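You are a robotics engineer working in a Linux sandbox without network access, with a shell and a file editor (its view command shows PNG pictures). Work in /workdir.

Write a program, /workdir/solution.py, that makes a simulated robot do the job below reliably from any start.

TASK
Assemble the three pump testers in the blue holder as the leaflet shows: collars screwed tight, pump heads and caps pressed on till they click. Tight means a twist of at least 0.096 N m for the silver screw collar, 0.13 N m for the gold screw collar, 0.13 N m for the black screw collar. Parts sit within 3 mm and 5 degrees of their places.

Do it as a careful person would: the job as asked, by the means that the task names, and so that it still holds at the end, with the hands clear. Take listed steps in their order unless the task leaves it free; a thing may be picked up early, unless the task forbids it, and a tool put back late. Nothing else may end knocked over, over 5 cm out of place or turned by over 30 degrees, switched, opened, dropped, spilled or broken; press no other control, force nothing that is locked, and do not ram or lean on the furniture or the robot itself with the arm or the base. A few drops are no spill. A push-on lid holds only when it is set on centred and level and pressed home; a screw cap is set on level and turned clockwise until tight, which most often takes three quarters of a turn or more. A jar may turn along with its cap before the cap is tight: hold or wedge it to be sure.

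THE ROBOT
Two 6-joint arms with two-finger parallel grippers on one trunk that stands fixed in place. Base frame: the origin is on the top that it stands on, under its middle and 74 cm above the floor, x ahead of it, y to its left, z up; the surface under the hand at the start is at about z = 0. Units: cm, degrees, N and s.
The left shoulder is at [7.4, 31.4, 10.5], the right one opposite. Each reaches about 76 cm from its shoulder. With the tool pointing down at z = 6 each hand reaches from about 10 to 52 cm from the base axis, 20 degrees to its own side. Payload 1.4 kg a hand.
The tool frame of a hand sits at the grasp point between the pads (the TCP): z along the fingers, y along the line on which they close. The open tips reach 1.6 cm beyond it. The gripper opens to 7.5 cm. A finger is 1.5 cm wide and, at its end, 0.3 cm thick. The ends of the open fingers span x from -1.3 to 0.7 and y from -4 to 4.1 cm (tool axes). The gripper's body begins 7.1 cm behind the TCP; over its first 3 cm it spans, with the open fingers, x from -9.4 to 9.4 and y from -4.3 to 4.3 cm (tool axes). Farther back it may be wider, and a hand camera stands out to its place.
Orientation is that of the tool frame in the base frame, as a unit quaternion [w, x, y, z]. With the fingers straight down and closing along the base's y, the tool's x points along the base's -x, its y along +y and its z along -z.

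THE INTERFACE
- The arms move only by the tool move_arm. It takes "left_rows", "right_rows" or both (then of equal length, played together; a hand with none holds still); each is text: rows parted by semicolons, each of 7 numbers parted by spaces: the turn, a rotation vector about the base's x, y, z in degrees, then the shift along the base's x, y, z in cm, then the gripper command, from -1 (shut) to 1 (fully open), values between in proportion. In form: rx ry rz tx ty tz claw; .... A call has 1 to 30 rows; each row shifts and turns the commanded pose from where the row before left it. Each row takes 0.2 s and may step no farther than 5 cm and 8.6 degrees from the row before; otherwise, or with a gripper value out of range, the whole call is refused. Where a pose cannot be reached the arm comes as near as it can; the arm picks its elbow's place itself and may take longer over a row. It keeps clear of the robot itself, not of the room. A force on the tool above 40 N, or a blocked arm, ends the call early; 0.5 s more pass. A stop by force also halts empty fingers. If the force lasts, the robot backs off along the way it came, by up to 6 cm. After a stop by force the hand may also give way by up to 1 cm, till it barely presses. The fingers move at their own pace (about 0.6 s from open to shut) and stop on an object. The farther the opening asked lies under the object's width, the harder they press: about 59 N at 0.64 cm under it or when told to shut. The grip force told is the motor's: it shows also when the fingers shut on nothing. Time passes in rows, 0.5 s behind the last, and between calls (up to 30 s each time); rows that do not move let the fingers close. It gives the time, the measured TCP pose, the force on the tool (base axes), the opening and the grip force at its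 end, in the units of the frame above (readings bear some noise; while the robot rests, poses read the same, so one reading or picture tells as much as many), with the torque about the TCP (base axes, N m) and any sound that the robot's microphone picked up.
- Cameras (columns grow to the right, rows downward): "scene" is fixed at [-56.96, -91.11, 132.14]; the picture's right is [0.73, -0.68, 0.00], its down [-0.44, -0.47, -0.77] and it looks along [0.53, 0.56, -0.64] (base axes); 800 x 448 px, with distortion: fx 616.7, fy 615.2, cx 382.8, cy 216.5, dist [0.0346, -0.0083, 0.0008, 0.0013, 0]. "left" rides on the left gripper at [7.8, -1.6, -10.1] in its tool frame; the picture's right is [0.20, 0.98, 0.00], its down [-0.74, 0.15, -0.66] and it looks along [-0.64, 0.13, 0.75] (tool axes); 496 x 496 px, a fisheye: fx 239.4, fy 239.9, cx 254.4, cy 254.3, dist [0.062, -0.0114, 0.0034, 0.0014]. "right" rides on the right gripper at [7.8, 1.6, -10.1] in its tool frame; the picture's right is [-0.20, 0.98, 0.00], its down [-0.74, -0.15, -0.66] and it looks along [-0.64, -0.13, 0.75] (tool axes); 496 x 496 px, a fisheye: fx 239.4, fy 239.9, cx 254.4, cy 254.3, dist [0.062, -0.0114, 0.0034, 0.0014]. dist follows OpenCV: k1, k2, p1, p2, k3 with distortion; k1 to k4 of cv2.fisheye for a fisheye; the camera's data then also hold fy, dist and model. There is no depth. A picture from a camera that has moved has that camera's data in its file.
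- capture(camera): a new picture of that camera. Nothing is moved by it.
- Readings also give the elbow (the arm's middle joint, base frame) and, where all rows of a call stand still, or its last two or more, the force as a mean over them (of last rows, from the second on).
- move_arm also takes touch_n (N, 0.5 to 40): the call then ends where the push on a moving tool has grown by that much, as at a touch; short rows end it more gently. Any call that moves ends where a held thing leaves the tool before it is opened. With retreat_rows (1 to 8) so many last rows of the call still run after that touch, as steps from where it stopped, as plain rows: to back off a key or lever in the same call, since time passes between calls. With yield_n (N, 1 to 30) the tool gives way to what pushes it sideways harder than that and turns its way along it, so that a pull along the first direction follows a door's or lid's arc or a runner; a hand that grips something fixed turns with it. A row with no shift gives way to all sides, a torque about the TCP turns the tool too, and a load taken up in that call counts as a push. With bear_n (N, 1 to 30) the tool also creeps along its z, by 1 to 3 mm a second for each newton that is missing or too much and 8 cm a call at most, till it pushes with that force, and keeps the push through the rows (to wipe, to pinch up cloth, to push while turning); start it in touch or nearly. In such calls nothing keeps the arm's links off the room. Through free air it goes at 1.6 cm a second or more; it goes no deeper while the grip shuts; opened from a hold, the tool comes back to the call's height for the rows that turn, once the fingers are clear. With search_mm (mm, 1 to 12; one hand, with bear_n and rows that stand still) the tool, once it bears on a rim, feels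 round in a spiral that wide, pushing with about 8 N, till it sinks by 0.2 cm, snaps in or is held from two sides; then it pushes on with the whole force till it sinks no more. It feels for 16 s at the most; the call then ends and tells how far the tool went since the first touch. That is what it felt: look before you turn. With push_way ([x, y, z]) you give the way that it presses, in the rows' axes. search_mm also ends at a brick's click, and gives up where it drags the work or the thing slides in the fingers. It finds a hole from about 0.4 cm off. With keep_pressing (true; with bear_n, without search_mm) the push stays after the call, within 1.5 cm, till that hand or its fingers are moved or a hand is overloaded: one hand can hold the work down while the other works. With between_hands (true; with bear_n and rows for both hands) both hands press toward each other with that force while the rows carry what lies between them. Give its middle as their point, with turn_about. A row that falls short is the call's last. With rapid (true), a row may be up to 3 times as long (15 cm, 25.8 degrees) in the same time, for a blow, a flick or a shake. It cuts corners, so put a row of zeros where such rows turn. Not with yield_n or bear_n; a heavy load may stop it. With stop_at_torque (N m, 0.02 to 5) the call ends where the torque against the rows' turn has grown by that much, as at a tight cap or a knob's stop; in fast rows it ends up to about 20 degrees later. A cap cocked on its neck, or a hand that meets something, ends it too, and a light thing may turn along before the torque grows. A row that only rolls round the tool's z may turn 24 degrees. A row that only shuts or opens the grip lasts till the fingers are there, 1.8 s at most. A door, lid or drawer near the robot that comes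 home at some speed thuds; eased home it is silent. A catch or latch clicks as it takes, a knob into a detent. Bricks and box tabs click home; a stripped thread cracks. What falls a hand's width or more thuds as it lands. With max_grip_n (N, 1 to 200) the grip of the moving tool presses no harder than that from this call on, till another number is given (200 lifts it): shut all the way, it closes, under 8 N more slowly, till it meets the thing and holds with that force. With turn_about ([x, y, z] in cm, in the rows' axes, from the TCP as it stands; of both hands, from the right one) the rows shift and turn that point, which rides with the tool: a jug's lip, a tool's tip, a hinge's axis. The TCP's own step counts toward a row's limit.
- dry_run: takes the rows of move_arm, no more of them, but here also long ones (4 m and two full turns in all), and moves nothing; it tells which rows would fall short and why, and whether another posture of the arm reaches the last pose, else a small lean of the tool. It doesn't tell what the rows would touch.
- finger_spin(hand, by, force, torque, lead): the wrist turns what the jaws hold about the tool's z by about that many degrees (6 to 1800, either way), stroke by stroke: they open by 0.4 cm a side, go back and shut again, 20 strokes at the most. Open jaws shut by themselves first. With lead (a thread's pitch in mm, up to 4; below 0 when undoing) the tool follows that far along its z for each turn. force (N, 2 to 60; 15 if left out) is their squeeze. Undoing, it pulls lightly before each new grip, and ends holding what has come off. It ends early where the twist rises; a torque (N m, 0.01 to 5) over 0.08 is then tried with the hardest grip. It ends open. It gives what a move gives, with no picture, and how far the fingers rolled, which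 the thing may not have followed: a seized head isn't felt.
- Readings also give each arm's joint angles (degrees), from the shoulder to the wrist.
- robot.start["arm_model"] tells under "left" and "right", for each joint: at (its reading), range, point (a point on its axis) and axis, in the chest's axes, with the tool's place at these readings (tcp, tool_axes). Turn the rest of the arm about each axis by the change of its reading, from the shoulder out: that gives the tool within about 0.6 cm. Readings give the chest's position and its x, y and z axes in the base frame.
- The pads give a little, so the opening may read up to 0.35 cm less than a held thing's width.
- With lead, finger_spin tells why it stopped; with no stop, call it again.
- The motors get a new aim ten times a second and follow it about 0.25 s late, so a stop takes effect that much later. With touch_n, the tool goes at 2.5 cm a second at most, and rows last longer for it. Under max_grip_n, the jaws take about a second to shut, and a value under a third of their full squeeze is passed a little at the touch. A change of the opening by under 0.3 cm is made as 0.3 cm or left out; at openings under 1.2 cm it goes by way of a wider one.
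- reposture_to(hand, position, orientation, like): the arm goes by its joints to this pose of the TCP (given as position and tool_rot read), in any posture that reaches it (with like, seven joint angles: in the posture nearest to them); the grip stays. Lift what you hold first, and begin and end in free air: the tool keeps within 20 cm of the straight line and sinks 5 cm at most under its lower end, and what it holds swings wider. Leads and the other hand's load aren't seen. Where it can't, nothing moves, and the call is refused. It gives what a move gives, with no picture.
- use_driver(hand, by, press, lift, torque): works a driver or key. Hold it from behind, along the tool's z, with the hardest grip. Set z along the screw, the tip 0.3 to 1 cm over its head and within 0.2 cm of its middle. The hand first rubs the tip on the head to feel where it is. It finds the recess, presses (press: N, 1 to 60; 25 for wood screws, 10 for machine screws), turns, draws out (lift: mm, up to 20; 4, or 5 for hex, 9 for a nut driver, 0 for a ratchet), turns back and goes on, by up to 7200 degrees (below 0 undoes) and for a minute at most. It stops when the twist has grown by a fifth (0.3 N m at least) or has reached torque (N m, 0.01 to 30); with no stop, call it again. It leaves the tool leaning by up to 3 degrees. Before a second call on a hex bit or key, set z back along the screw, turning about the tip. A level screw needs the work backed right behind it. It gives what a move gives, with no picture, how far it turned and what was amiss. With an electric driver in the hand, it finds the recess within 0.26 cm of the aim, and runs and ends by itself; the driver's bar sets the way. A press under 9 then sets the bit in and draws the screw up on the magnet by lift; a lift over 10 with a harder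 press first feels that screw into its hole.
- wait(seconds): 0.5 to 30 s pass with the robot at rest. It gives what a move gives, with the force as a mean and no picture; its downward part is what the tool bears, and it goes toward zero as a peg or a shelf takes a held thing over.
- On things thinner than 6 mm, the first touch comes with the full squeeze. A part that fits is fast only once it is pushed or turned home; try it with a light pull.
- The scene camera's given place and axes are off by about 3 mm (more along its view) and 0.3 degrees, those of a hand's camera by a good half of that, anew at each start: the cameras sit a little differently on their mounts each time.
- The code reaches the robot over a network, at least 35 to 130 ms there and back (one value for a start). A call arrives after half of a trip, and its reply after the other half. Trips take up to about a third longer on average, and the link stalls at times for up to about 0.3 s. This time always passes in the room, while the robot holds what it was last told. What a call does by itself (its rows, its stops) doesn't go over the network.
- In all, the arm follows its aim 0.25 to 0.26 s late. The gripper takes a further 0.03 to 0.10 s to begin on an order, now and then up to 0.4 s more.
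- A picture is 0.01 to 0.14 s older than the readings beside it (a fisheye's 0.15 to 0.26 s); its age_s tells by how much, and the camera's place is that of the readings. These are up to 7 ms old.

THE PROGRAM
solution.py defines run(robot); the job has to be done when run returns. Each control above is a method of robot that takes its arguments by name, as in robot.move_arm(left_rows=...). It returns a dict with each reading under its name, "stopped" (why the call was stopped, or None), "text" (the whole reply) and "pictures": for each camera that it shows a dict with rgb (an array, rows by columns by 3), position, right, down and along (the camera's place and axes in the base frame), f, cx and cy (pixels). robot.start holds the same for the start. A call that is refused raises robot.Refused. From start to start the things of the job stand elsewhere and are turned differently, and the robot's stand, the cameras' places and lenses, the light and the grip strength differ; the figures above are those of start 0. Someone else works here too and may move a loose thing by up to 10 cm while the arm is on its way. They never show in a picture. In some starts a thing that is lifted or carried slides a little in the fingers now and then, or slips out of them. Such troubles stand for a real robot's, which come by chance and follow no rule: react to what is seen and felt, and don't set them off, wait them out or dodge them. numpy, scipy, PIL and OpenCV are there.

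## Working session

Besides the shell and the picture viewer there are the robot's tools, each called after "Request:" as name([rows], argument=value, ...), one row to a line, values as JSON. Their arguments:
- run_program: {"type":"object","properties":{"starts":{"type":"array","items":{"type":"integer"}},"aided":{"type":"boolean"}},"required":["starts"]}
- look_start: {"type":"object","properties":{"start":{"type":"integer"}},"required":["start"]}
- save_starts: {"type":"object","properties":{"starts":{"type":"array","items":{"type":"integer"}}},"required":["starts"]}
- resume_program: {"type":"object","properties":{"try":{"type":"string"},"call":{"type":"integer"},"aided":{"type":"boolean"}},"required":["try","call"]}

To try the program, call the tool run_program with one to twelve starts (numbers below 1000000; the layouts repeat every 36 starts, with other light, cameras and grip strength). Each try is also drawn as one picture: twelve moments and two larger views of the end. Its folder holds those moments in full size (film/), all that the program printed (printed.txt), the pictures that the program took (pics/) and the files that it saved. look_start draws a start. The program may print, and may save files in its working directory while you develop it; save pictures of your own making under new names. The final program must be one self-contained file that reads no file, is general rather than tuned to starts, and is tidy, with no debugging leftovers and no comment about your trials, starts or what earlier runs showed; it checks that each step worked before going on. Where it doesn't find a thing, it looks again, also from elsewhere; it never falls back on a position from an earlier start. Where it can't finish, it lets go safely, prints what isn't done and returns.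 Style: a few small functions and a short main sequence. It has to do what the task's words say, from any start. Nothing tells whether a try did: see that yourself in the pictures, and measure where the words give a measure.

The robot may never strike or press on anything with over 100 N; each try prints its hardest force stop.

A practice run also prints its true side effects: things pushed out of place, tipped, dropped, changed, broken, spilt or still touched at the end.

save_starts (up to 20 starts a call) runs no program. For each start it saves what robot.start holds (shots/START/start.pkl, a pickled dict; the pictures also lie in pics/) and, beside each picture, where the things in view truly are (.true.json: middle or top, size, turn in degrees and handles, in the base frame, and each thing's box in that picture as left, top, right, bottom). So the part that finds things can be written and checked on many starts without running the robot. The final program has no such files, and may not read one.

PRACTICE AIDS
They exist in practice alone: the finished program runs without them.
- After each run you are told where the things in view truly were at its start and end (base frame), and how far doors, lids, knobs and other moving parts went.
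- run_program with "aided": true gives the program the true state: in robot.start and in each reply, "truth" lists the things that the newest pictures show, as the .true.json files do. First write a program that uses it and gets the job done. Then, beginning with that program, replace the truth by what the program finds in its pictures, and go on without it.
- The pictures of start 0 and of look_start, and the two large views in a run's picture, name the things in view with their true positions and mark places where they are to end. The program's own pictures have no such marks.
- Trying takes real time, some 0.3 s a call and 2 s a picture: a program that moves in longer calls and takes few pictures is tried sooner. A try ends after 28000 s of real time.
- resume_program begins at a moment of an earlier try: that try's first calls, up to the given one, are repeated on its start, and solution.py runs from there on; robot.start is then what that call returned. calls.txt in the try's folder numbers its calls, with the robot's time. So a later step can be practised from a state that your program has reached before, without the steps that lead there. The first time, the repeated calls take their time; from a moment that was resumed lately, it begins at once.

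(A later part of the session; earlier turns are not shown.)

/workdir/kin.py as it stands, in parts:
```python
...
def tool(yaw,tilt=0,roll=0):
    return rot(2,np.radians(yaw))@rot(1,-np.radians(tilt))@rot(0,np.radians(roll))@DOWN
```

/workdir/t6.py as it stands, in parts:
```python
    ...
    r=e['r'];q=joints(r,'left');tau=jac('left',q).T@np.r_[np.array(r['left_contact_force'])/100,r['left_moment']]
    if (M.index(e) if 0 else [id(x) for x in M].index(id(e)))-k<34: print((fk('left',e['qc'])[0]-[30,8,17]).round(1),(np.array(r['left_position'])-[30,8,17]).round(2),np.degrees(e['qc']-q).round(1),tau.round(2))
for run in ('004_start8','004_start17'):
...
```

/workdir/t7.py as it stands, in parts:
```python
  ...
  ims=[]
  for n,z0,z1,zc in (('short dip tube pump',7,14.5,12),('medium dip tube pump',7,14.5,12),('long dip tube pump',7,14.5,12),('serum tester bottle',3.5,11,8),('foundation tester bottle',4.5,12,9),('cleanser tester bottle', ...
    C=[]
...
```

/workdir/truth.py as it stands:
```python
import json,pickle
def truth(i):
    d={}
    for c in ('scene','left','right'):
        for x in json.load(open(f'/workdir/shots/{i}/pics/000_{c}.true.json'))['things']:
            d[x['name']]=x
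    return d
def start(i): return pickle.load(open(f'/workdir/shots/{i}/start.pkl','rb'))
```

View /workdir/v/a.png

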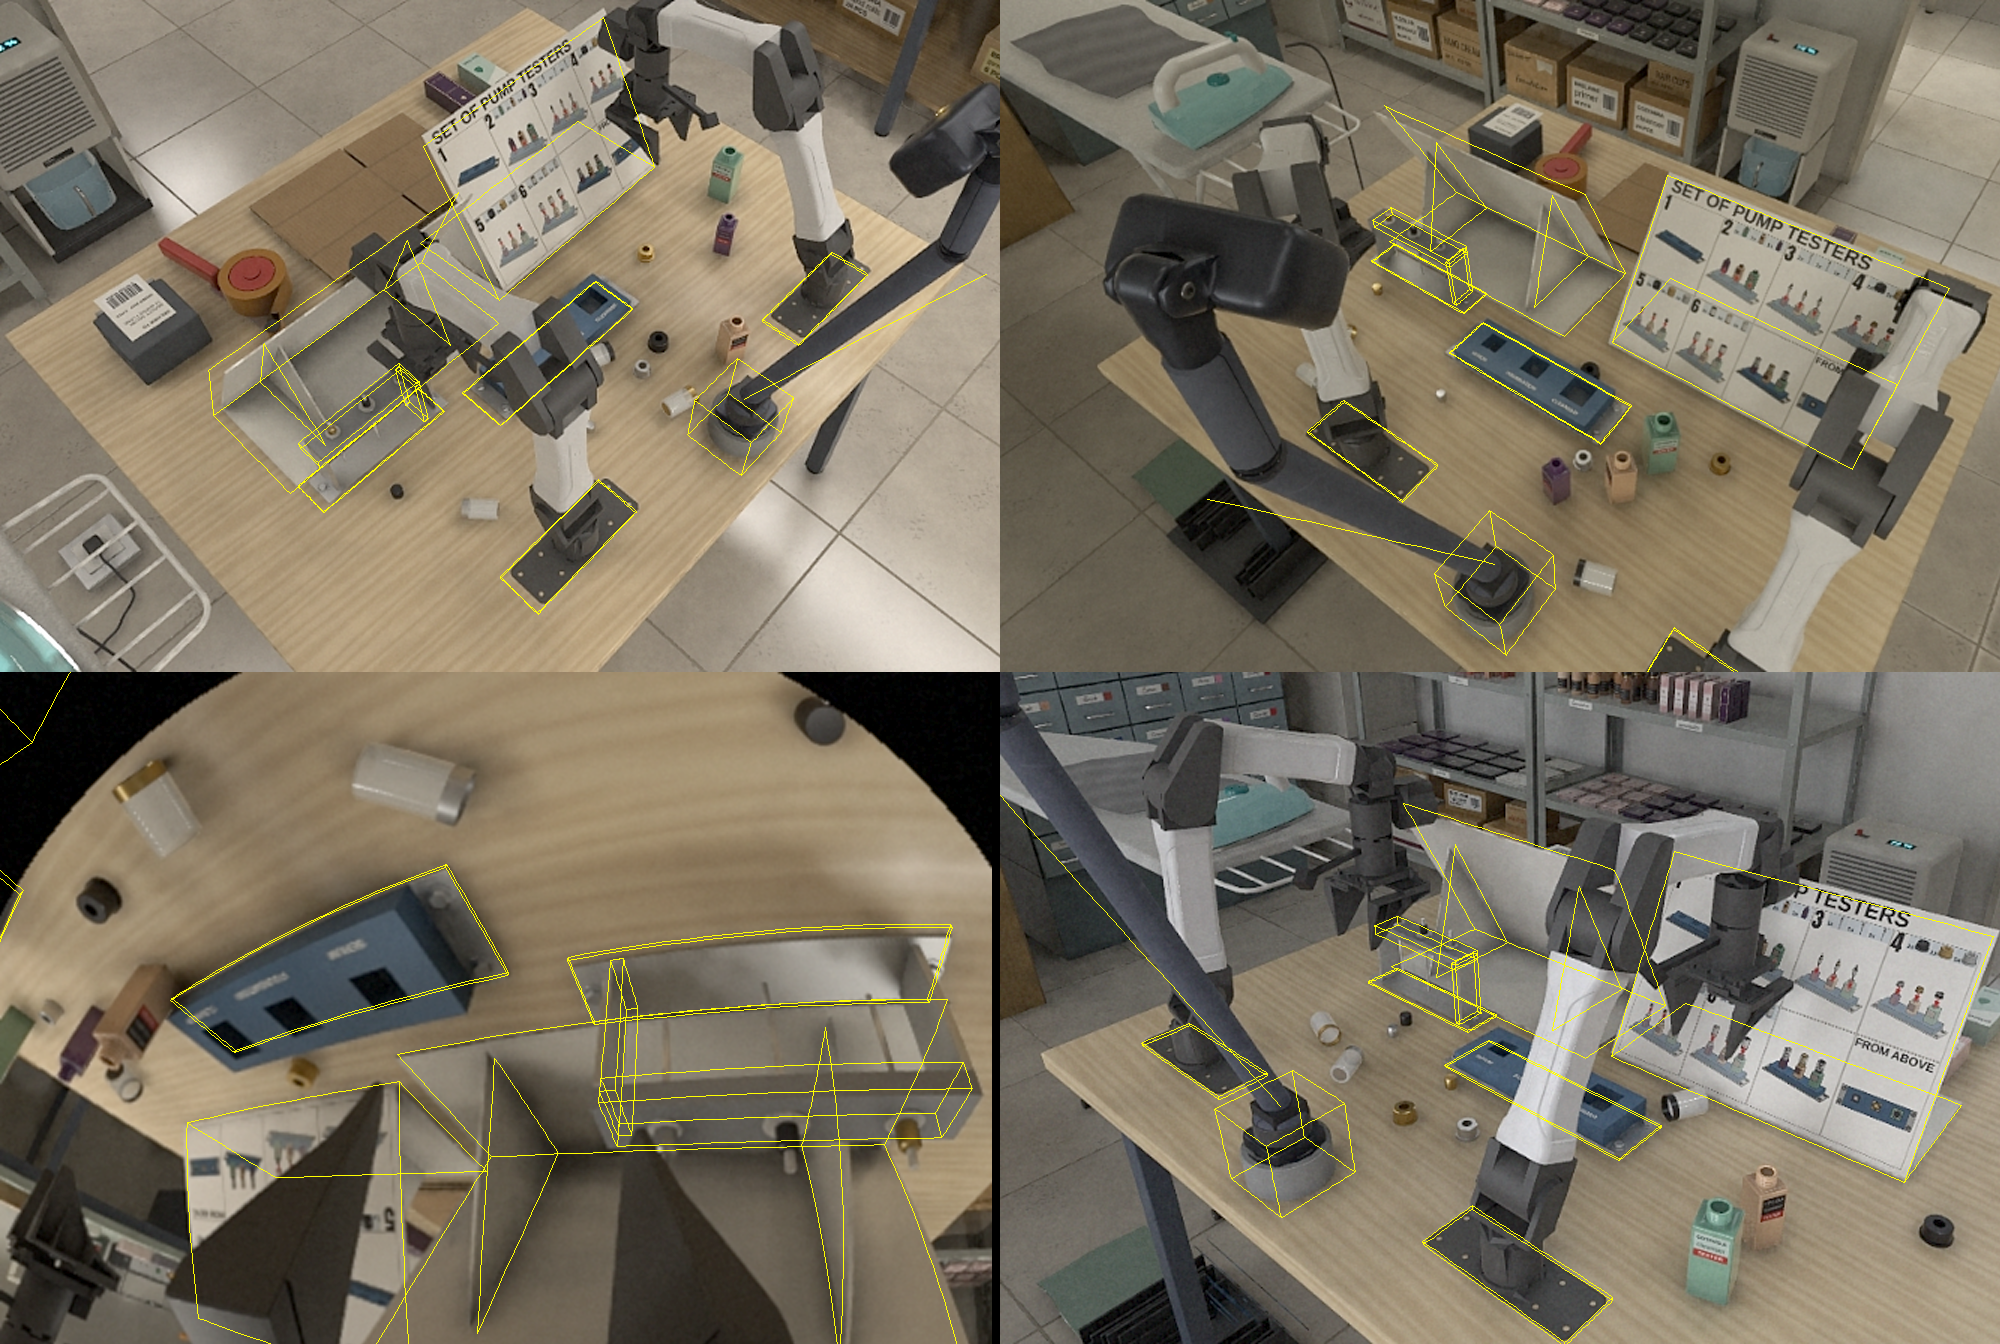

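```bash
cd /workdir; mkdir -p src; cat > src/a_base.py <<'E'
"""Assemble the three pump testers in the blue holder, step by step as the leaflet shows.

Both arms first calibrate themselves by looking at the holder. The loose parts are found with
the hand cameras, looked at again just before each grasp, and checked after each step.
Units: cm, radians, N. Joint angles follow the right arm's sign convention for both arms.
"""
from dataclasses import dataclass, field
from itertools import product

import cv2
import numpy as np
from scipy.ndimage import maximum_filter
from scipy.sparse.csgraph import dijkstra
from scipy.spatial.transform import Rotation

DEG = np.pi / 180
UP = np.array([0.0, 0.0, 1.0])
RANDOM = np.random.default_rng(0)


class Trouble(Exception):
    """A step did not work out."""


# ---------------------------------------------------------------- geometry

def turn(axis, angle):
    """Rotation matrices about the coordinate axis 0, 1 or 2."""
    angle = np.asarray(angle, float)
    i, j = (axis + 1) % 3, (axis + 2) % 3
    R = np.zeros(angle.shape + (3, 3))
    R[..., axis, axis] = 1
    R[..., i, i] = R[..., j, j] = np.cos(angle)
    R[..., j, i], R[..., i, j] = np.sin(angle), -np.sin(angle)
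    return R


def exp(vector):
    return Rotation.from_rotvec(vector).as_matrix()


def log(R):
    return Rotation.from_matrix(R).as_rotvec()


def wrap(angle):
    return (angle + np.pi) % (2 * np.pi) - np.pi


def norm(v):
    return np.linalg.norm(v, axis=-1)


def unit(v):
    return v / np.maximum(norm(v), 1e-12)[..., None]


def vec(*values):
    return np.array(values, float)


def grid(*axes):
    return np.array(list(product(*axes)), float)


def solve(residual, x, sigma, centre=None, robust=None, rounds=4):
    """Gauss-Newton with a Gaussian prior and Cauchy weights; gives x and its information."""
    centre = x if centre is None else centre
    for _ in range(rounds):
        r = residual(x)
        J = np.array([(residual(x + step) - r) * 1e3 for step in np.diag(sigma) * 1e-3]).T
        weight = 1 / (1 + (r / robust) ** 2) if robust else np.ones(len(r))
        H = (J.T * weight) @ J + np.eye(len(x))
        x = x - sigma * np.linalg.solve(H, J.T @ (weight * r) + (x - centre) / sigma)
    return x, H / np.outer(sigma, sigma)


# ---------------------------------------------------------------- kinematics

SIDE = {"left": 1, "right": -1}
DOWN = np.diag([-1.0, 1.0, -1.0])
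LOWEST = vec(-140, -80, 12, -85, 22, -118) * DEG
HIGHEST = vec(140, 110, 168, 88, 158, 118) * DEG
UPPER_ARM, FOREARM, WRIST, TOOL = 26.4, vec(24.5, 0, 6), 7.4, vec(4.4, 0, 16.626)


def shoulder(side):
    return vec(6, 30 * side, 10.5)


def links(side, q):
    """Origins and axes of the six links; the last are those of the tool."""
    q1, q2, q3, q4, q5, q6 = np.moveaxis(q, -1, 0)
    R1 = turn(2, q1)
    R2, R3, R4 = (R1 @ turn(1, a) for a in (q2, q2 + q3 - np.pi / 2, q2 + q3 + q4 - np.pi))
    R5 = R4 @ turn(0, np.pi / 2 - q5)
    R6 = R5 @ DOWN @ turn(2, q6)
    steps = [np.broadcast_to(shoulder(side), R1.shape[:-1]), R1 @ vec(2, 0, 0),
             R2 @ UP * UPPER_ARM, R3 @ FOREARM, -R4 @ UP * WRIST, R6 @ TOOL]
    return np.cumsum(steps, axis=0), [R1, R2, R3, R4, R5, R6]


def forward(side, q):
    P, R = links(side, q)
    return P[5], R[5]


def inverse(side, p, R):
    """Joint angles for tool poses; NaN where the arm is too short."""
    w = p - R @ TOOL - shoulder(side)
    q1 = np.arctan2(w[..., 1], w[..., 0])
    local = turn(2, -q1) @ R
    pitch = np.arctan2(-local[..., 0, 2], -local[..., 2, 2])
    q5 = np.arccos(np.clip(local[..., 1, 2], -1, 1))
    rest = DOWN @ turn(0, q5 - np.pi / 2) @ turn(1, -pitch) @ local
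    out = np.hypot(w[..., 0], w[..., 1]) - 2 + WRIST * np.sin(pitch)
    up = w[..., 2] + WRIST * np.cos(pitch)
    a, b = UPPER_ARM, norm(FOREARM)
    with np.errstate(invalid="ignore"):
        bend = np.arccos((out ** 2 + up ** 2 - a * a - b * b) / (2 * a * b))
    q2 = np.arctan2(out, up) - np.arctan2(b * np.sin(bend), a + b * np.cos(bend))
    q3 = bend + np.arctan2(FOREARM[2], FOREARM[0])
    q6 = np.arctan2(rest[..., 1, 0], rest[..., 0, 0])
    return np.stack([q1, q2, q3, pitch + np.pi - q2 - q3, q5, q6], -1)


def jacobian(side, q):
    P, R = links(side, q)
    axes = np.array([UP, R[1][:, 1], R[1][:, 1], R[1][:, 1], -R[3][:, 0], R[5][:, 2]])
    return np.vstack([np.cross(axes, P[5] - P[[0, 1, 2, 3, 4, 4]]).T, axes.T])


def gravity(side, q):
    """Rough torques of the arm's weight on its three pitch joints (N m)."""
    P, R = links(side, q)
    masses = [(1.5, (P[1] + P[2]) / 2), (1.0, (P[2] + P[3]) / 2), (0.8, P[4] + R[3] @ vec(3, 0, 1)),
              (0.55, P[4] + R[5] @ vec(0.5, 0, 7))]
    torques = [sum(0.098 * m * ((at - P[j + 1]) * R[0][..., 0]).sum(-1) for m, at in masses[j:])
               for j in range(3)]
    return np.stack(torques, -1)


def attitude(yaw, tilt):
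    """Tool axes with the fingers closing level, tilted from straight down toward `yaw`."""
    return turn(2, yaw) @ turn(1, -np.asarray(tilt)) @ DOWN


def yaw_tilt(R):
    yaw = np.arctan2(-R[0, 1], R[1, 1])
    return yaw, np.arctan2(R[:2, 2] @ vec(np.cos(yaw), np.sin(yaw)), -R[2, 2])


# ---------------------------------------------------------------- collision model

FINGER = np.array([(x, y, z, r) for z, y, r, xs in (
    (1.35, 0.15, 0.27, (-0.35, 0.4)), (0.5, 0.25, 0.45, (-0.9, 0.3)), (-0.6, 0.3, 0.5, (-1.7, -0.7, 0.3)),
    (-2, 0.6, 0.8, (-2.5, -1.3, 0)), (-3.7, 0.9, 1.15, (-3.6, -1.9, -0.2)),
    (-5.7, 1.2, 1.6, (-5.4, -3, -0.5)), (-6.9, 1.2, 1.4, (-8,))) for x in xs])
PALM = np.array([(x, y, -8.4, 2.2) for x in (-7.4, -4.4, -1.2) for y in (-2.6, 0, 2.6)]
                + [(-4.4, 0, z, 3.2) for z in (-12, -15.5)])
BOOM = np.array([(1.5, -0.7, -12.6, 1.2), (5, -1.2, -12.5, 1.2), (8.4, -1.6, -10.8, 1.7), (10.3, -1.6, -12.3, 2.1)])
LIMBS = {1: [(0, 0, z, 4.6) for z in (9, 15, 21, 26.4)], 2: [(x, 0, 6, 4.2) for x in (4, 10, 16, 21)],
         3: [(0, 0, 0, 4.5), (3.5, 0, -2.5, 3.5), (4.5, 0, -7.4, 3.5), (7.3, 0, -7.4, 3.6)]}


def hand_balls(side, opening):
    finger = FINGER + vec(0, opening / 2, 0, 0)
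    return np.vstack([BOOM * vec(1, side, 1, 1), finger, finger * vec(1, -1, 1, 1), PALM])


def arm_balls(side, q, hand):
    """Centres (n, balls, 3) and radii of the balls that cover the limbs and then the hand."""
    P, R = links(side, q)
    sets = [(k, np.array(balls)) for k, balls in LIMBS.items()] + [(5, hand)]
    centres = [P[k][:, None] + balls[:, :3] @ R[k].transpose(0, 2, 1) for k, balls in sets]
    return np.concatenate(centres, 1), np.concatenate([balls[:, 3] for _, balls in sets])


@dataclass
class Solid:
    """A box whose upright edges are rounded by `radius`; with no width it is a cylinder."""
    centre: np.ndarray
    half: np.ndarray
    radius: float = 0.0
    R: np.ndarray = field(default_factory=lambda: np.eye(3))

    def distance(self, points):
        d = np.abs((points - self.centre) @ self.R) - self.half
        flat = np.hypot(np.maximum(d[..., 0], 0), np.maximum(d[..., 1], 0)) - self.radius
        return np.hypot(np.maximum(flat, 0), np.maximum(d[..., 2], 0))

    def moved(self, p, R):
        return Solid(p + R @ self.centre, self.half, self.radius, R @ self.R)


def box(low, high):
    return Solid(np.add(low, high) / 2, np.subtract(high, low) / 2)


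def post(x, y, radius, top, foot=0.0):
    return Solid(vec(x, y, (foot + top) / 2), vec(0, 0, (top - foot) / 2), radius)


def clearance(side, q, hand, solids):
    """How far the arm stays from the solids, the table and itself, at each posture."""
    centres, radii = arm_balls(side, q, hand)
    limbs = sum(map(len, LIMBS.values()))
    free = (centres[..., 2] - radii).min(1) * 2
    column = post(*shoulder(side)[:2], 5, 14)
    free = np.minimum(free, (column.distance(centres[:, limbs:]) - radii[limbs:]).min(1))
    between = norm(centres[:, limbs + 2:, None][:, ::2] - centres[:, None, :8])
    free = np.minimum(free, (between - radii[limbs + 2::2, None] - radii[:8]).min((1, 2)))
    low, high = centres.min((0, 1)) - 8, centres.max((0, 1)) + 8
    for solid in solids:
        if norm(solid.centre - np.clip(solid.centre, low, high)) < norm(solid.half) + solid.radius:
            free = np.minimum(free, (solid.distance(centres) - radii).min(1))
    return free


ROBOT_SOLIDS = [post(0, 0, 5.3, 11), Solid(vec(-7.5, 0, 33), vec(0, 0, 25), 4, turn(1, -0.32)),
                box((2.4, 20, 0), (9.6, 40, 0.5)), box((2.4, -40, 0), (9.6, -20, 0.5))]


# ---------------------------------------------------------------- cameras

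class View:
    """A picture with its lens and the pose (R, t) from which it was taken."""

    def __init__(self, picture):
        self.rgb = np.asarray(picture["rgb"], np.float32)
        self.R = np.array([picture[key] for key in ("right", "down", "along")]).T
        self.t = np.array(picture["position"], float)
        self.focal, self.middle = vec(picture["f"], picture["fy"]), vec(picture["cx"], picture["cy"])
        self.k, self.fisheye = picture["dist"], picture["model"] == "fisheye"

    def lens(self, X):
        """Pixels of points in the camera's own frame."""
        k, r = self.k, np.hypot(X[..., 0], X[..., 1]) + 1e-9
        if self.fisheye:
            a = np.arctan2(r, X[..., 2])
            flat = X[..., :2] * (a * np.polyval([*k[3::-1], 1], a * a) / r)[..., None]
        else:
            flat = X[..., :2] / X[..., 2:]
            r2 = (flat ** 2).sum(-1, keepdims=True)
            skew = vec(k[3], k[2])
            flat = flat * (np.polyval([k[4], k[1], k[0], 1], r2) + 2 * (flat @ skew)[..., None]) + r2 * skew
        return flat * self.focal + self.middle

    def project(self, points):
        return self.lens((points - self.t) @ self.R)

    def rays(self, pixels):
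        """Directions of a hand camera's pixels in the base frame."""
        flat = (pixels - self.middle) / self.focal
        angle = bent = norm(flat)
        for _ in range(10):
            angle = bent / np.polyval([*self.k[3::-1], 1], angle * angle)
        return np.concatenate([unit(flat) * np.sin(angle)[..., None], np.cos(angle)[..., None]], -1) @ self.R.T


def sample(image, pixels):
    """Values of an image at pixels of any shape; zero outside."""
    flat = pixels.reshape(-1, 2).astype(np.float32)
    padded = np.resize(flat, (len(flat) // 1024 + 1, 1024, 2))
    values = cv2.remap(image, padded, None, cv2.INTER_LINEAR)
    return values.reshape(-1, *image.shape[2:])[:len(flat)].reshape(*pixels.shape[:-1], *image.shape[2:])


def blueness(rgb):
    return (rgb[..., 2] - rgb[..., 0]) / (rgb[..., 2] + rgb[..., 0] + 12)


def outline(corners, counts, inward=1):
    """Edge marks round a flat polygon: rows of (point, direction along, direction to the inside)."""
    corners = np.array(corners, float)
    normal = unit(np.cross(corners[1] - corners[0], corners[2] - corners[1]))
    marks = []
    for a, b, n in zip(corners, np.roll(corners, -1, 0), counts):
        along = unit(b - a)
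        marks += [(a + (b - a) * (i + 1) / (n + 1), along, inward * np.cross(normal, along)) for i in range(n)]
    return np.array(marks)


def rectangle(x0, x1, y0, y1, z):
    return [(x0, y0, z), (x1, y0, z), (x1, y1, z), (x0, y1, z)]


def edge_normals(view, marks):
    """Pixels of edge marks (in the camera's frame) and the image normals that point inside."""
    at = view.lens(marks[:, 0])
    along, inside = (view.lens(marks[:, 0] + 0.01 * marks[:, i]) - at for i in (1, 2))
    normal = unit(along[:, ::-1] * vec(-1, 1))
    return at, normal * np.where((normal * inside).sum(1) < 0, -1, 1)[:, None]


def profiles(image, at, normal, reach):
    """Image values along the normals, in quarter pixels from -reach - 2 to reach + 2."""
    steps = np.arange(-reach - 2, reach + 2.01, 0.25)
    line = at[:, None] + steps[:, None] * normal[:, None]
    return np.mean([sample(image, line + k * (normal[:, ::-1] * vec(-1, 1))[:, None]) for k in (-0.8, 0, 0.8)], 0)


def steepest(strength, reach):
    """Place (pixels along the normal) and height of the peak of each row of edge strengths."""
    k = np.clip(strength.argmax(1), 1, strength.shape[1] - 2)
    a, b, c = (strength[np.arange(len(k)), k + i] for i in (-1, 0, 1))
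    offset = (k + np.clip(0.5 * (a - c) / (a - 2 * b + c - 1e-6), -1, 1)) / 4 - reach
    return offset, np.where(np.abs(offset) < reach - 0.3, b, 0)
E
cat > src/b_arm.py <<'E'


# ---------------------------------------------------------------- one arm

# A calibration holds the joints' zero errors, the sag of the three pitch joints per N m,
# and the turn and shift of the camera on its mount.
CALIBRATION_MEAN = np.r_[np.zeros(6), vec(0.18, 0.35, 0.4) * DEG, np.zeros(6)]
CALIBRATION_SIGMA = np.r_[[2.5 * DEG] * 6, vec(0.08, 0.15, 0.2) * DEG, [0.2 * DEG] * 3, [0.16] * 3]
FULL_OPENING = 7.5


class Arm:
    """Moves one arm through true tool poses, which its calibration links to the motors' angles."""

    def __init__(self, robot, name):
        self.robot, self.name, self.side = robot, name, SIDE[name]
        self.calibration = CALIBRATION_MEAN.copy()
        self.opening, self.load = FULL_OPENING, np.zeros((0, 4))
        self.lag = np.outer([-1, 0, 1], vec(0.3, 0.5, 0.6, 0.5, 0.5, 0.4) * DEG)
        self.read(robot.start)
        self.aim = self.motors.copy()
        p, R = forward(self.side, self.motors)
        lens = View(robot.start["pictures"][name])
        self.mount = R.T @ (lens.t - p), R.T @ lens.R

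    def read(self, reply):
        """Takes a reply's readings; the tool's pose refines the coarsely rounded joint angles."""
        self.reply, self.width = reply, reply[self.name + "_width"]
        self.force = np.array(reply[self.name + "_contact_force"])
        self.moment = np.array(reply[self.name + "_moment"])
        q = np.delete(reply[self.name + "_joint angles"], 2) * DEG
        if self.side > 0:
            q = q * vec(-1, 1, 1, 1, -1, -1) + vec(0, 0, 0, 0, np.pi, 0)
        J = jacobian(self.side, q)[:3]
        miss = reply[self.name + "_position"] - forward(self.side, q)[0]
        self.motors = q + J.T @ np.linalg.solve(J @ J.T + 400 * np.eye(3), miss)

    def error(self, q, calibration):
        sag = gravity(self.side, q) * calibration[6:9]
        return calibration[:6] + sag @ np.eye(6)[1:4]

    def joints(self):
        return self.motors + self.error(self.motors, self.calibration)

    def pose(self):
        return forward(self.side, self.joints())

    def to_motors(self, q):
        return q - self.error(q - self.error(q, self.calibration), self.calibration)

    def camera_mount(self, calibration=None):
        calibration = self.calibration if calibration is None else calibration
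        return self.mount[0] + calibration[12:], self.mount[1] @ exp(calibration[9:12])

    def camera(self, motors, calibration):
        p, R = forward(self.side, motors + self.error(motors, calibration))
        t, M = self.camera_mount(calibration)
        return R @ M, p + R @ t

    def look(self):
        view = View(self.robot.capture(camera=self.name)["pictures"][self.name])
        view.arm, view.motors, view.width = self, self.motors, self.width
        view.R, view.t = self.camera(self.motors, self.calibration)
        return view

    def hand(self, opening=None, load=None):
        opening = max(self.opening, self.width) if opening is None else opening
        return np.vstack([hand_balls(self.side, opening), self.load if load is None else load])

    def room(self, p, R, hand, solids):
        """Clearance at tool poses; negative where they are out of reach."""
        q = inverse(self.side, p, R)
        slack = self.slack(q)
        free = np.full(len(q), -1.0)
        if (slack > 0).any():
            free[slack > 0] = clearance(self.side, q[slack > 0], hand, solids)
        return free

    def slack(self, q):
        """How far postures stay from the joints' ends and from the stretched elbow (radians)."""
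        motors = self.to_motors(q)
        slack = np.minimum(motors - LOWEST, HIGHEST - motors).min(-1)
        return np.nan_to_num(np.minimum(slack, motors[..., 2] - 32 * DEG), nan=-1) - 1.5 * DEG

    def send(self, aims, **options):
        """Plays motor aims as rows; tells whether the arm was stopped."""
        p, R = forward(self.side, np.vstack([self.aim, aims]))
        steps = np.c_[log(R[1:] @ R[:-1].transpose(0, 2, 1)) / DEG, np.diff(p, axis=0)]
        claw = np.clip(2 * self.opening / FULL_OPENING - 1, -1, 1)
        rows = [" ".join(f"{v:.4f}" for v in (*step, claw)) for step in steps]
        for i in range(0, len(rows), 30):
            self.read(self.robot.move_arm(**{self.name + "_rows": ";".join(rows[i:i + 30])}, **options))
            if self.reply["stopped"] or "out of reach" in self.reply["text"]:
                self.aim = self.motors.copy()
                return True
        self.aim = np.array(aims[-1])
        return False

    def play(self, aims, pace=3.5, rest=1, **options):
        """Runs through motor aims in rows no longer than `pace` cm, then rests."""
        path = np.vstack([self.aim, aims])
        p, R = forward(self.side, path)
        turns = norm(log(R[1:] @ R[:-1].transpose(0, 2, 1))) / DEG
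        effort = np.maximum(norm(np.diff(p, axis=0)) / pace, turns / min(7.5, 3 * pace))
        along = np.r_[0, np.cumsum(effort + 1e-9)]
        marks = np.linspace(0, along[-1], int(np.ceil(along[-1])) + 1)[1:]
        rows = np.array([np.interp(marks, along, joint) for joint in path.T]).T
        return self.send(np.vstack([rows] + [path[-1]] * rest), **options)

    def swing(self, q):
        """Goes to motor angles by a straight line in the joints."""
        return self.play(np.linspace(self.aim, q, 40)[1:])

    def leading(self, goal, start=None):
        """Motor aims that lie beyond the goals by as much as friction holds each joint back."""
        move = goal - (self.motors if start is None else start)
        way = np.where(np.abs(move) < 0.07 * DEG, 0, np.sign(move)).astype(int)
        self.lag[1] = (self.lag[0] + self.lag[2]) / 2
        return goal + self.lag[way + 1, np.arange(6)], way

    def line(self, p, R, pace=1.5, **options):
        """Moves the tool straight to a true pose."""
        p0, R0 = self.pose()
        s = np.linspace(0, 1, 13)[:, None]
        q = self.to_motors(inverse(self.side, p0 + s * (p - p0), exp(s * log(R @ R0.T)) @ R0))
        if np.isnan(q).any():
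            raise Trouble("a straight move leaves the arm's reach")
        ahead = self.leading(q[-1])[0] - q[-1]
        return self.play(np.clip(q + ahead, LOWEST, HIGHEST), pace, **options)

    def shift(self, offset, pace=1.5, **options):
        p, R = self.pose()
        return self.line(p + offset, R, pace, **options)

    def settle(self, p, R, within=0.04, tries=6):
        """In free air, brings the tool onto a pose against the joints' friction, which it learns."""
        goal = self.to_motors(inverse(self.side, p, R))
        for _ in range(tries):
            if norm(self.pose()[0] - p) < within and np.abs(goal - self.motors).max() < 0.4 * DEG:
                break
            aim, way = self.leading(goal)
            self.play([np.clip(aim, LOWEST, HIGHEST)], rest=0)
            self.lag[way + 1, np.arange(6)] = np.clip(self.aim - self.motors, -2 * DEG, 2 * DEG)
        return norm(self.pose()[0] - p)

    def grip(self, opening, force=None):
        """Sets the opening; shutting is done with a limit on the force."""
        self.opening = opening
        self.send([self.aim] * (4 if force else 2), **({"max_grip_n": force} if force else {}))

    # Routes are planned in polar coordinates about the shoulder, so that a load stays upright.

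    def polar(self, p, R):
        yaw, tilt = yaw_tilt(R)
        d = p - shoulder(self.side)
        bearing = np.arctan2(d[1], d[0])
        return vec(norm(d[:2]), bearing, p[2], wrap(yaw - bearing), tilt)

    def poses(self, polar):
        r, bearing, z, yaw, tilt = polar.T
        p = np.c_[r * np.cos(bearing), r * np.sin(bearing), z] + shoulder(self.side) * vec(1, 1, 0)
        return p, attitude(yaw + bearing, tilt)

    def route(self, p, R, solids, margin=2.0):
        """True postures along a free way to a pose, from a lazily checked road map; or None."""
        ends = np.array([self.polar(*self.pose()), self.polar(p, R)])
        hand, scale = self.hand(), vec(1, 35, 1, 14, 18)
        at_ends = clearance(self.side, np.array([self.joints(), inverse(self.side, p, R)]), hand, solids)
        spread = vec(7, 0.25, 0, 0.35, 0 if len(self.load) and abs(ends[0, 4] - ends[1, 4]) < 0.1 else 0.3)
        nodes = ends[0] + RANDOM.uniform(0, 1, (400, 5)) * (ends[1] - ends[0]) + RANDOM.normal(0, spread, (400, 5))
        nodes[:, 2] = RANDOM.uniform(ends[:, 2].min(), max(32, ends[:, 2].max()), 400)
        nodes = np.vstack([ends + vec(0, 0, rise, 0, 0) for rise in (3, 6, 10)] + [nodes])
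        nodes = np.vstack([ends, nodes[self.room(*self.poses(nodes), hand, solids) > margin][:70]])
        length = norm((nodes[:, None] - nodes) * scale)
        legs = {}
        for _ in range(250):
            before = dijkstra(length + 4 * (length > 0), indices=1, return_predecessors=True)[1]
            if before[0] < 0:
                return None
            way = [0]
            while way[-1] != 1:
                way.append(before[way[-1]])
            for i, j in zip(way, way[1:]):
                if (i, j) not in legs:
                    steps = np.linspace(nodes[i], nodes[j], int(length[i, j] / 1.2) + 3)[1:]
                    need = np.min([np.full(len(steps), margin)] + [
                        at_ends[e] - 0.3 + 0.25 * norm((steps - ends[e]) * scale) for e in (0, 1)], 0)
                    if (self.room(*self.poses(steps), hand, solids) < np.maximum(need, 0))[1:-1].any():
                        length[i, j] = length[j, i] = 0
                        break
                    legs[i, j] = steps
            else:
                return inverse(self.side, *self.poses(np.vstack([legs[leg] for leg in zip(way, way[1:])])))
        return None

    def travel(self, p, R, solids):
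        for margin in (2.2, 1.3, 0.7):
            path = self.route(p, R, solids, margin)
            if path is not None:
                path = np.vstack([path, inverse(self.side, p, R)])
                if self.play(np.clip(self.to_motors(path), LOWEST, HIGHEST), 3.5 if margin > 2 else 2):
                    raise Trouble(f"the {self.name} arm was stopped on its way: {self.reply['stopped']}")
                return
        raise Trouble(f"no free way for the {self.name} arm")
E
cat > src/c_cell.py <<'E'


# ---------------------------------------------------------------- the work station

@dataclass(frozen=True)
class Tester:
    """Sizes of the parts of one tester, and where its pocket and its pump are."""
    bottle: str
    colour: str
    pump: str
    pocket_y: float
    rack_y: float
    width: float
    height: float
    pump_length: float
    neck: float
    collar: float
    head: float
    twist: float


TESTERS = (Tester("serum", "silver", "short", 8.5, 25, 3.0, 8.2, 9.9, 1.8, 2.45, 1.5, 0.096),
           Tester("foundation", "gold", "medium", 0.0, 37, 3.5, 9.2, 10.9, 2.1, 2.75, 1.65, 0.13),
           Tester("cleanser", "black", "long", -8.5, 31, 4.2, 10.6, 12.3, 2.4, 3.05, 1.8, 0.13))

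# The holder's frame lies on the table under its middle pocket; the pump rack is bolted beside it.
HOLDER_TOP, POCKET_FLOOR, RACK_X, RACK_TOP = 3.3, 0.3, 6.4, 10.7
HOLDER_FACE = (-4.865, 3.66, -13.01, 13.01)
HOLDER_MARKS = np.vstack([outline(rectangle(*HOLDER_FACE, HOLDER_TOP), (14, 40, 14, 40))] + [
    outline(rectangle(-s, s, t.pocket_y - s, t.pocket_y + s, HOLDER_TOP), [7] * 4, -1)
    for t in TESTERS for s in [t.width / 2 + 0.04]])
HOLDER_CORNERS = grid(HOLDER_FACE[:2], HOLDER_FACE[2:], (POCKET_FLOOR, HOLDER_TOP))
LEAN = turn(1, 30 * DEG)
LEAFLET = [Solid(vec(7.6, 0, 13.2), vec(0.3, 21, 15.3), 0, LEAN), box((0, -21, 0), (19.3, 21, 0.4)),
           box((9, -13, 0), (17, 13, 14))]
STATION = [box((-4.87, -13, 0), (3.66, 13, HOLDER_TOP)), box((-4.87, -15.3, 0), (3.66, 15.3, 0.8)),
           box((4.2, 22, 0), (8.6, 40, RACK_TOP)), box((3.4, 19.5, 0), (9.4, 42.5, 0.8)),
           Solid(vec(21.1, 23, 13.2), vec(0.3, 21, 15.3), 0, LEAN.T), box((9.3, 2, 0), (28.6, 44, 0.4))]
STATION += [Solid(vec(16.2, y, 10), vec(1.8, 0.3, 10.6), 0, turn(1, 0.26)) for y in (10.4, 35.6)]
PARKED = vec(55, -42, 120, 55, 90, 0) * DEG


class Cell:
    """What the robot knows: its arms, the holder's pose, the leaflet and the parts."""

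    def __init__(self, robot):
        self.robot = robot
        self.arms = [Arm(robot, name) for name in SIDE]
        self.holder, self.leaflet, self.parts, self.sightings = None, None, [], []
        self.unexplored = [box((-10, -100, 0), (70, 100, 12.5))]

    def frame(self, holder=None):
        x, y, yaw = self.holder if holder is None else holder
        return vec(x, y, 0), turn(2, yaw)

    def solids(self, arm=None, without=()):
        """All that an arm has to keep clear of; the other arm counts as parked."""
        solids = ROBOT_SOLIDS + self.unexplored + [solid.moved(*self.frame()) for solid in STATION]
        solids += [solid.moved(*self.frame(self.leaflet)) for solid in LEAFLET]
        solids += [part.solid() for part in self.parts if part.p is not None and part not in without]
        for other in self.arms:
            solids.append(post(*shoulder(other.side)[:2], 5, 14 if other is not arm else 0.5))
            if other is not arm and arm is not None:
                centres, radii = arm_balls(other.side, parked(other)[None], vec(-1, 0, -6, 11)[None])
                solids += [post(*c[:2], r, c[2] + r, c[2] - r) for c, r in zip(centres[0, ::2], radii[::2])]
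        return solids

    def take_turn(self, arm):
        """Parks the other arm."""
        for other in self.arms:
            if other is not arm:
                self.park(other)

    def park(self, arm):
        if np.abs(arm.joints() - parked(arm)).max() > 8 * DEG:
            arm.travel(*forward(arm.side, parked(arm)), self.solids(arm))


def parked(arm):
    return PARKED * vec(arm.side, 1, 1, 1, 1, 1)


def raise_arms(cell):
    """Leans each arm back, which lifts all of it off the table, and parks it."""
    for arm in cell.arms:
        arm.swing(arm.aim - vec(0, 28, 0, 0, 0, 0) * DEG)
        arm.swing(parked(arm))


def top_view(view, image, xs, ys, z):
    """An image as seen from above on the level plane z; rows go with x and columns with y."""
    return sample(image, view.project(np.stack(np.broadcast_arrays(xs[:, None], ys, z), -1)))


def find_holder(views):
    """The holder's rough pose: where its top is bluest when seen from above."""
    xs, ys = np.arange(10, 50, 0.25), np.arange(-55, 55, 0.25)
    blue = np.max([top_view(v, np.float32(blueness(v.rgb) > 0.08), xs, ys, 2.6) for v in views], 0)
    cover = cv2.blur(blue, (104, 36))
    i, j = np.unravel_index(cv2.GaussianBlur(cover, (0, 0), 3).argmax(), cover.shape)
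    return vec(xs[i] + 0.6, ys[j], 0) if cover[i, j] > 0.45 else None


def in_camera(marks, R, t):
    return (marks - np.array([t, np.zeros(3), np.zeros(3)])) @ R


def nudged(view, x):
    return view.R @ exp(x[:3]), view.t + x[3:]


def fit_blue_patch(cell, view, sigma):
    """Nudges a view's pose till the holder's outline covers the blue patch in the picture."""
    p, R = cell.frame()
    _, labels, stats, middles = cv2.connectedComponentsWithStats(np.uint8(cv2.blur(blueness(view.rgb), (3, 3)) > 0.1))
    if len(stats) < 2:
        return np.zeros(6)
    best = 1 + np.argmax(stats[1:, 4] / (1 + (norm(middles[1:] - view.project(p + 3 * UP)) / 50) ** 2))
    border = max(cv2.findContours(np.uint8(labels == best), cv2.RETR_EXTERNAL, cv2.CHAIN_APPROX_NONE)[0], key=len)
    rays = view.rays(border[::4, 0]) @ view.R

    def outside(x):
        Rc, t = nudged(view, x)
        corners = unit((HOLDER_CORNERS @ R.T + p - t) @ Rc)
        hull = corners[cv2.convexHull(np.float32(corners[:, :2] / corners[:, 2:]), returnPoints=False)[:, 0]]
        sides = unit(np.cross(hull, np.roll(hull, 1, 0)))
        return 120 * (rays @ (sides.T * np.sign(sides @ corners.mean(0)))).min(1)

    x = np.zeros(6)
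    for robust in (20, 5, 1):
        x = solve(outside, x, sigma, np.zeros(6), robust, 5)[0]
    return x


def fit_holder(cell, view, sigma, x=np.zeros(6), reaches=(4, 2.5, 2.5)):
    """Nudges a view's pose onto the edges of the holder's top; gives the nudge and how many fit."""
    p, R = cell.frame()
    marks = HOLDER_MARKS @ R.T + np.array([p, np.zeros(3), np.zeros(3)])
    marks = marks[unhidden(cell, view, marks[:, 0])]
    if len(marks) < 30:
        return x, 0
    for reach in reaches:
        at, normal = edge_normals(view, in_camera(marks, *nudged(view, x)))
        colours = profiles(view.rgb, at, normal, reach)
        top = np.median(colours[:, -8:], 1)
        change = norm(colours - top[:, None])
        offset, strength = steepest((change[:, :-6] - change[:, 6:])[:, 5:-5], reach)
        good = (strength > 4) & (blueness(top) > 0.08)
        found = at + offset[:, None] * normal

        def misses(x):
            seen = view.lens(in_camera(marks[good], *nudged(view, x))[:, 0])
            return ((seen - found[good]) * normal[good]).sum(1) / 0.4

        x = solve(misses, x, sigma, np.zeros(6), reach / 2.5, 3)[0]
    return x, int((np.abs(misses(x)) < 1.3).sum())


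def behind(solids, eye, points):
    """Which points are hidden from an eye by solids."""
    sight = eye + np.linspace(0.1, 0.97, 40)[:, None, None] * (points - eye)
    hidden = np.zeros(len(points), bool)
    for solid in solids:
        hidden |= (solid.distance(sight) < 0.15).any(0)
    return hidden


def past_hand(arm, width, X):
    """Which points (in the frame of the arm's camera) are in the picture and not behind the hand."""
    t, M = arm.camera_mount()
    balls = np.vstack([hand_balls(arm.side, width)[len(BOOM):], arm.load])
    centres = (balls[:, :3] - t) @ M
    apart = np.arccos(np.clip(unit(X) @ unit(centres).T, -1, 1)) - np.arcsin(balls[:, 3] / norm(centres))
    framed = (unit(X)[..., 2] > 0.45) & (np.abs(unit(X)[..., :2]).max(-1) < 0.815)
    return framed & ((apart > 0.015) | (norm(X)[..., None] < norm(centres) - balls[:, 3])).all(-1)


def unhidden(cell, view, points, without=()):
    parts = [part.solid() for part in cell.parts if part.p is not None and part not in without]
    return past_hand(view.arm, view.width, (points - view.t) @ view.R) & ~behind(parts, view.t, points)


def calibrate(cell):
    """Fits both arms' calibrations and the holder's pose to all sightings of the holder."""
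    def misses(x):
        p, R = cell.frame(x[:3])
        out = []
        for i, arm in enumerate(cell.arms):
            own = [s[1:] for s in cell.sightings if s[0] is arm]
            if own:
                motors, seen_p, seen_R = map(np.array, zip(*own))
                Rc, t = arm.camera(motors, x[3:].reshape(2, -1)[i])
                back = Rc.transpose(0, 2, 1)
                out += [(np.einsum("nij,nj->ni", back, p - t) - seen_p) / 0.08,
                        log(back @ R @ seen_R.transpose(0, 2, 1)) / (0.22 * DEG)]
        return np.concatenate(out).ravel()

    x = np.r_[cell.holder, cell.arms[0].calibration, cell.arms[1].calibration]
    sigma = np.r_[1, 1, 0.5 * DEG, CALIBRATION_SIGMA, CALIBRATION_SIGMA]
    centre = np.r_[cell.holder[:2], 0, CALIBRATION_MEAN, CALIBRATION_MEAN]
    x = solve(misses, solve(misses, x, sigma, centre, None, 2)[0], sigma, centre, 3, 2)[0]
    cell.holder = x[:3]
    for arm, calibration in zip(cell.arms, x[3:].reshape(2, -1)):
        arm.calibration = calibration


def sight_holder(cell, view):
    """Measures the holder in a picture taken from a pose that may be well off."""
    sigma = np.repeat([3 * DEG, 1.2], 3)
    starts = [np.zeros(6), fit_blue_patch(cell, view, sigma)]
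    x, count = max((fit_holder(cell, view, sigma, x, (8, 5, 3, 2.5, 2.5)) for x in starts), key=lambda fit: fit[1])
    if count < 120:
        return False
    p, R = cell.frame()
    view.R, view.t = nudged(view, x)
    cell.sightings.append((view.arm, view.motors, (p - view.t) @ view.R, view.R.T @ R))
    return True


def viewpoints(cell, arm, count, margin):
    """Free tool poses at random, with the poses of the camera there."""
    low, high = vec(14, -1.75, 14, -1.7, -0.1), vec(60, 1.75, 36, 1.7, 1.2)
    p, R = arm.poses(RANDOM.uniform(low, high, (count, 5)))
    reached = arm.slack(inverse(arm.side, p, R)) > 3 * DEG
    p, R = p[reached], R[reached]
    free = arm.room(p, R, arm.hand(), cell.solids(arm)) > margin
    t, M = arm.camera_mount()
    return p[free], R[free], R[free] @ M, p[free] + R[free] @ t


def calibrate_arm(cell, arm, wanted=7):
    """Looks at the holder from postures as unlike each other as can be; gives the pictures."""
    cell.take_turn(arm)
    p, R, Rc, t = viewpoints(cell, arm, 14000, 4)
    centre, axes = cell.frame()
    corners = HOLDER_CORNERS[1::2] @ axes.T + centre
    X = (corners - t[:, None]) @ Rc
    distance = norm(t - centre)
    good = (unit(X)[..., 2] > 0.58).all(1) & (unit(X)[..., 1] < -0.13).all(1) & (t[:, 2] > 0.5 * distance)
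    p, R, distance = p[good], R[good], distance[good]
    q = inverse(arm.side, p, R) * vec(1, 1, 1, 1, 1, 0.6)
    novelty, views, seen = np.full(len(q), 1.5), [], 0
    while seen < wanted and len(views) < 2 * wanted and len(q):
        i = np.argmax(novelty - 0.03 * distance)
        novelty = np.minimum(novelty, norm(q - q[i]))
        arm.travel(p[i], R[i], cell.solids(arm))
        views.append(arm.look())
        if sight_holder(cell, views[-1]):
            seen += 1
            calibrate(cell)
    if seen < 3:
        raise Trouble(f"the {arm.name} camera cannot make out the holder")
    return views
E
cat > build.sh <<'E'
cd /workdir; cat src/[a-z]_*.py > core.py
E
sh build.sh; python3 - <<'E'
import sys;sys.path.insert(0,'/workdir')
from core import *
from truth import *
import time
for i in range(36):
    s=start(i);d=truth(i);o=np.array(d['medium dip tube pump']['centre'])-[6.4,37,8]
    h=find_holder([View(s['pictures']['scene'])]);print(i,None if h is None else (h-o).round(1)[:2],end='; ')
print(forward(1,PARKED),links(1,PARKED)[0].round(0))
E
```

```text
0 [-0.8 -1.2]; 1 [-0.5  0. ]; 2 [ 0.  -0.5]; 3 [0.2 0.2]; 4 [-1.   0.2]; 5 [-0.5 -4.2]; 6 [0.  0.2]; 7 [-0.2 -3.8]; 8 None; 9 [-0.2  0. ]; 10 None; 11 [ 0.2 -2.2]; 12 [-1.2 -1.8]; 13 [-0.5  0. ]; 14 [ 0.2 -0.5]; 15 [-0.5  0.2]; 16 [-0.5 -1. ]; 17 [ 0.  -0.8]; 18 [ 0.5 -0.5]; 19 None; 20 None; 21 [0. 0.]; 22 [-0.5  0. ]; 23 None; 24 [ 0.  -5.2]; 25 [0.  1.2]; 26 [-0.8  0. ]; 27 None; 28 [-0.2 -0.2]; 29 [-1.5  0. ]; 30 [-0.2  0.2]; 31 [0.5 2. ]; 32 None; 33 None; 34 [-0.2 -3.2]; 35 [-0.5 -0.8]; (array([18.40233391, 47.71236845, 21.47809654]), array([[-0.39117819, -0.81915204,  0.41948725],
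       [-0.55866035,  0.57357644,  0.59908988],
       [-0.7313537 ,  0.        , -0.68199836]])) [[ 6. 30. 10.]
 [ 7. 32. 10.]
 [-3. 17. 30.]
 [10. 36. 41.]
 [13. 40. 36.]
 [18. 48. 21.]]
```

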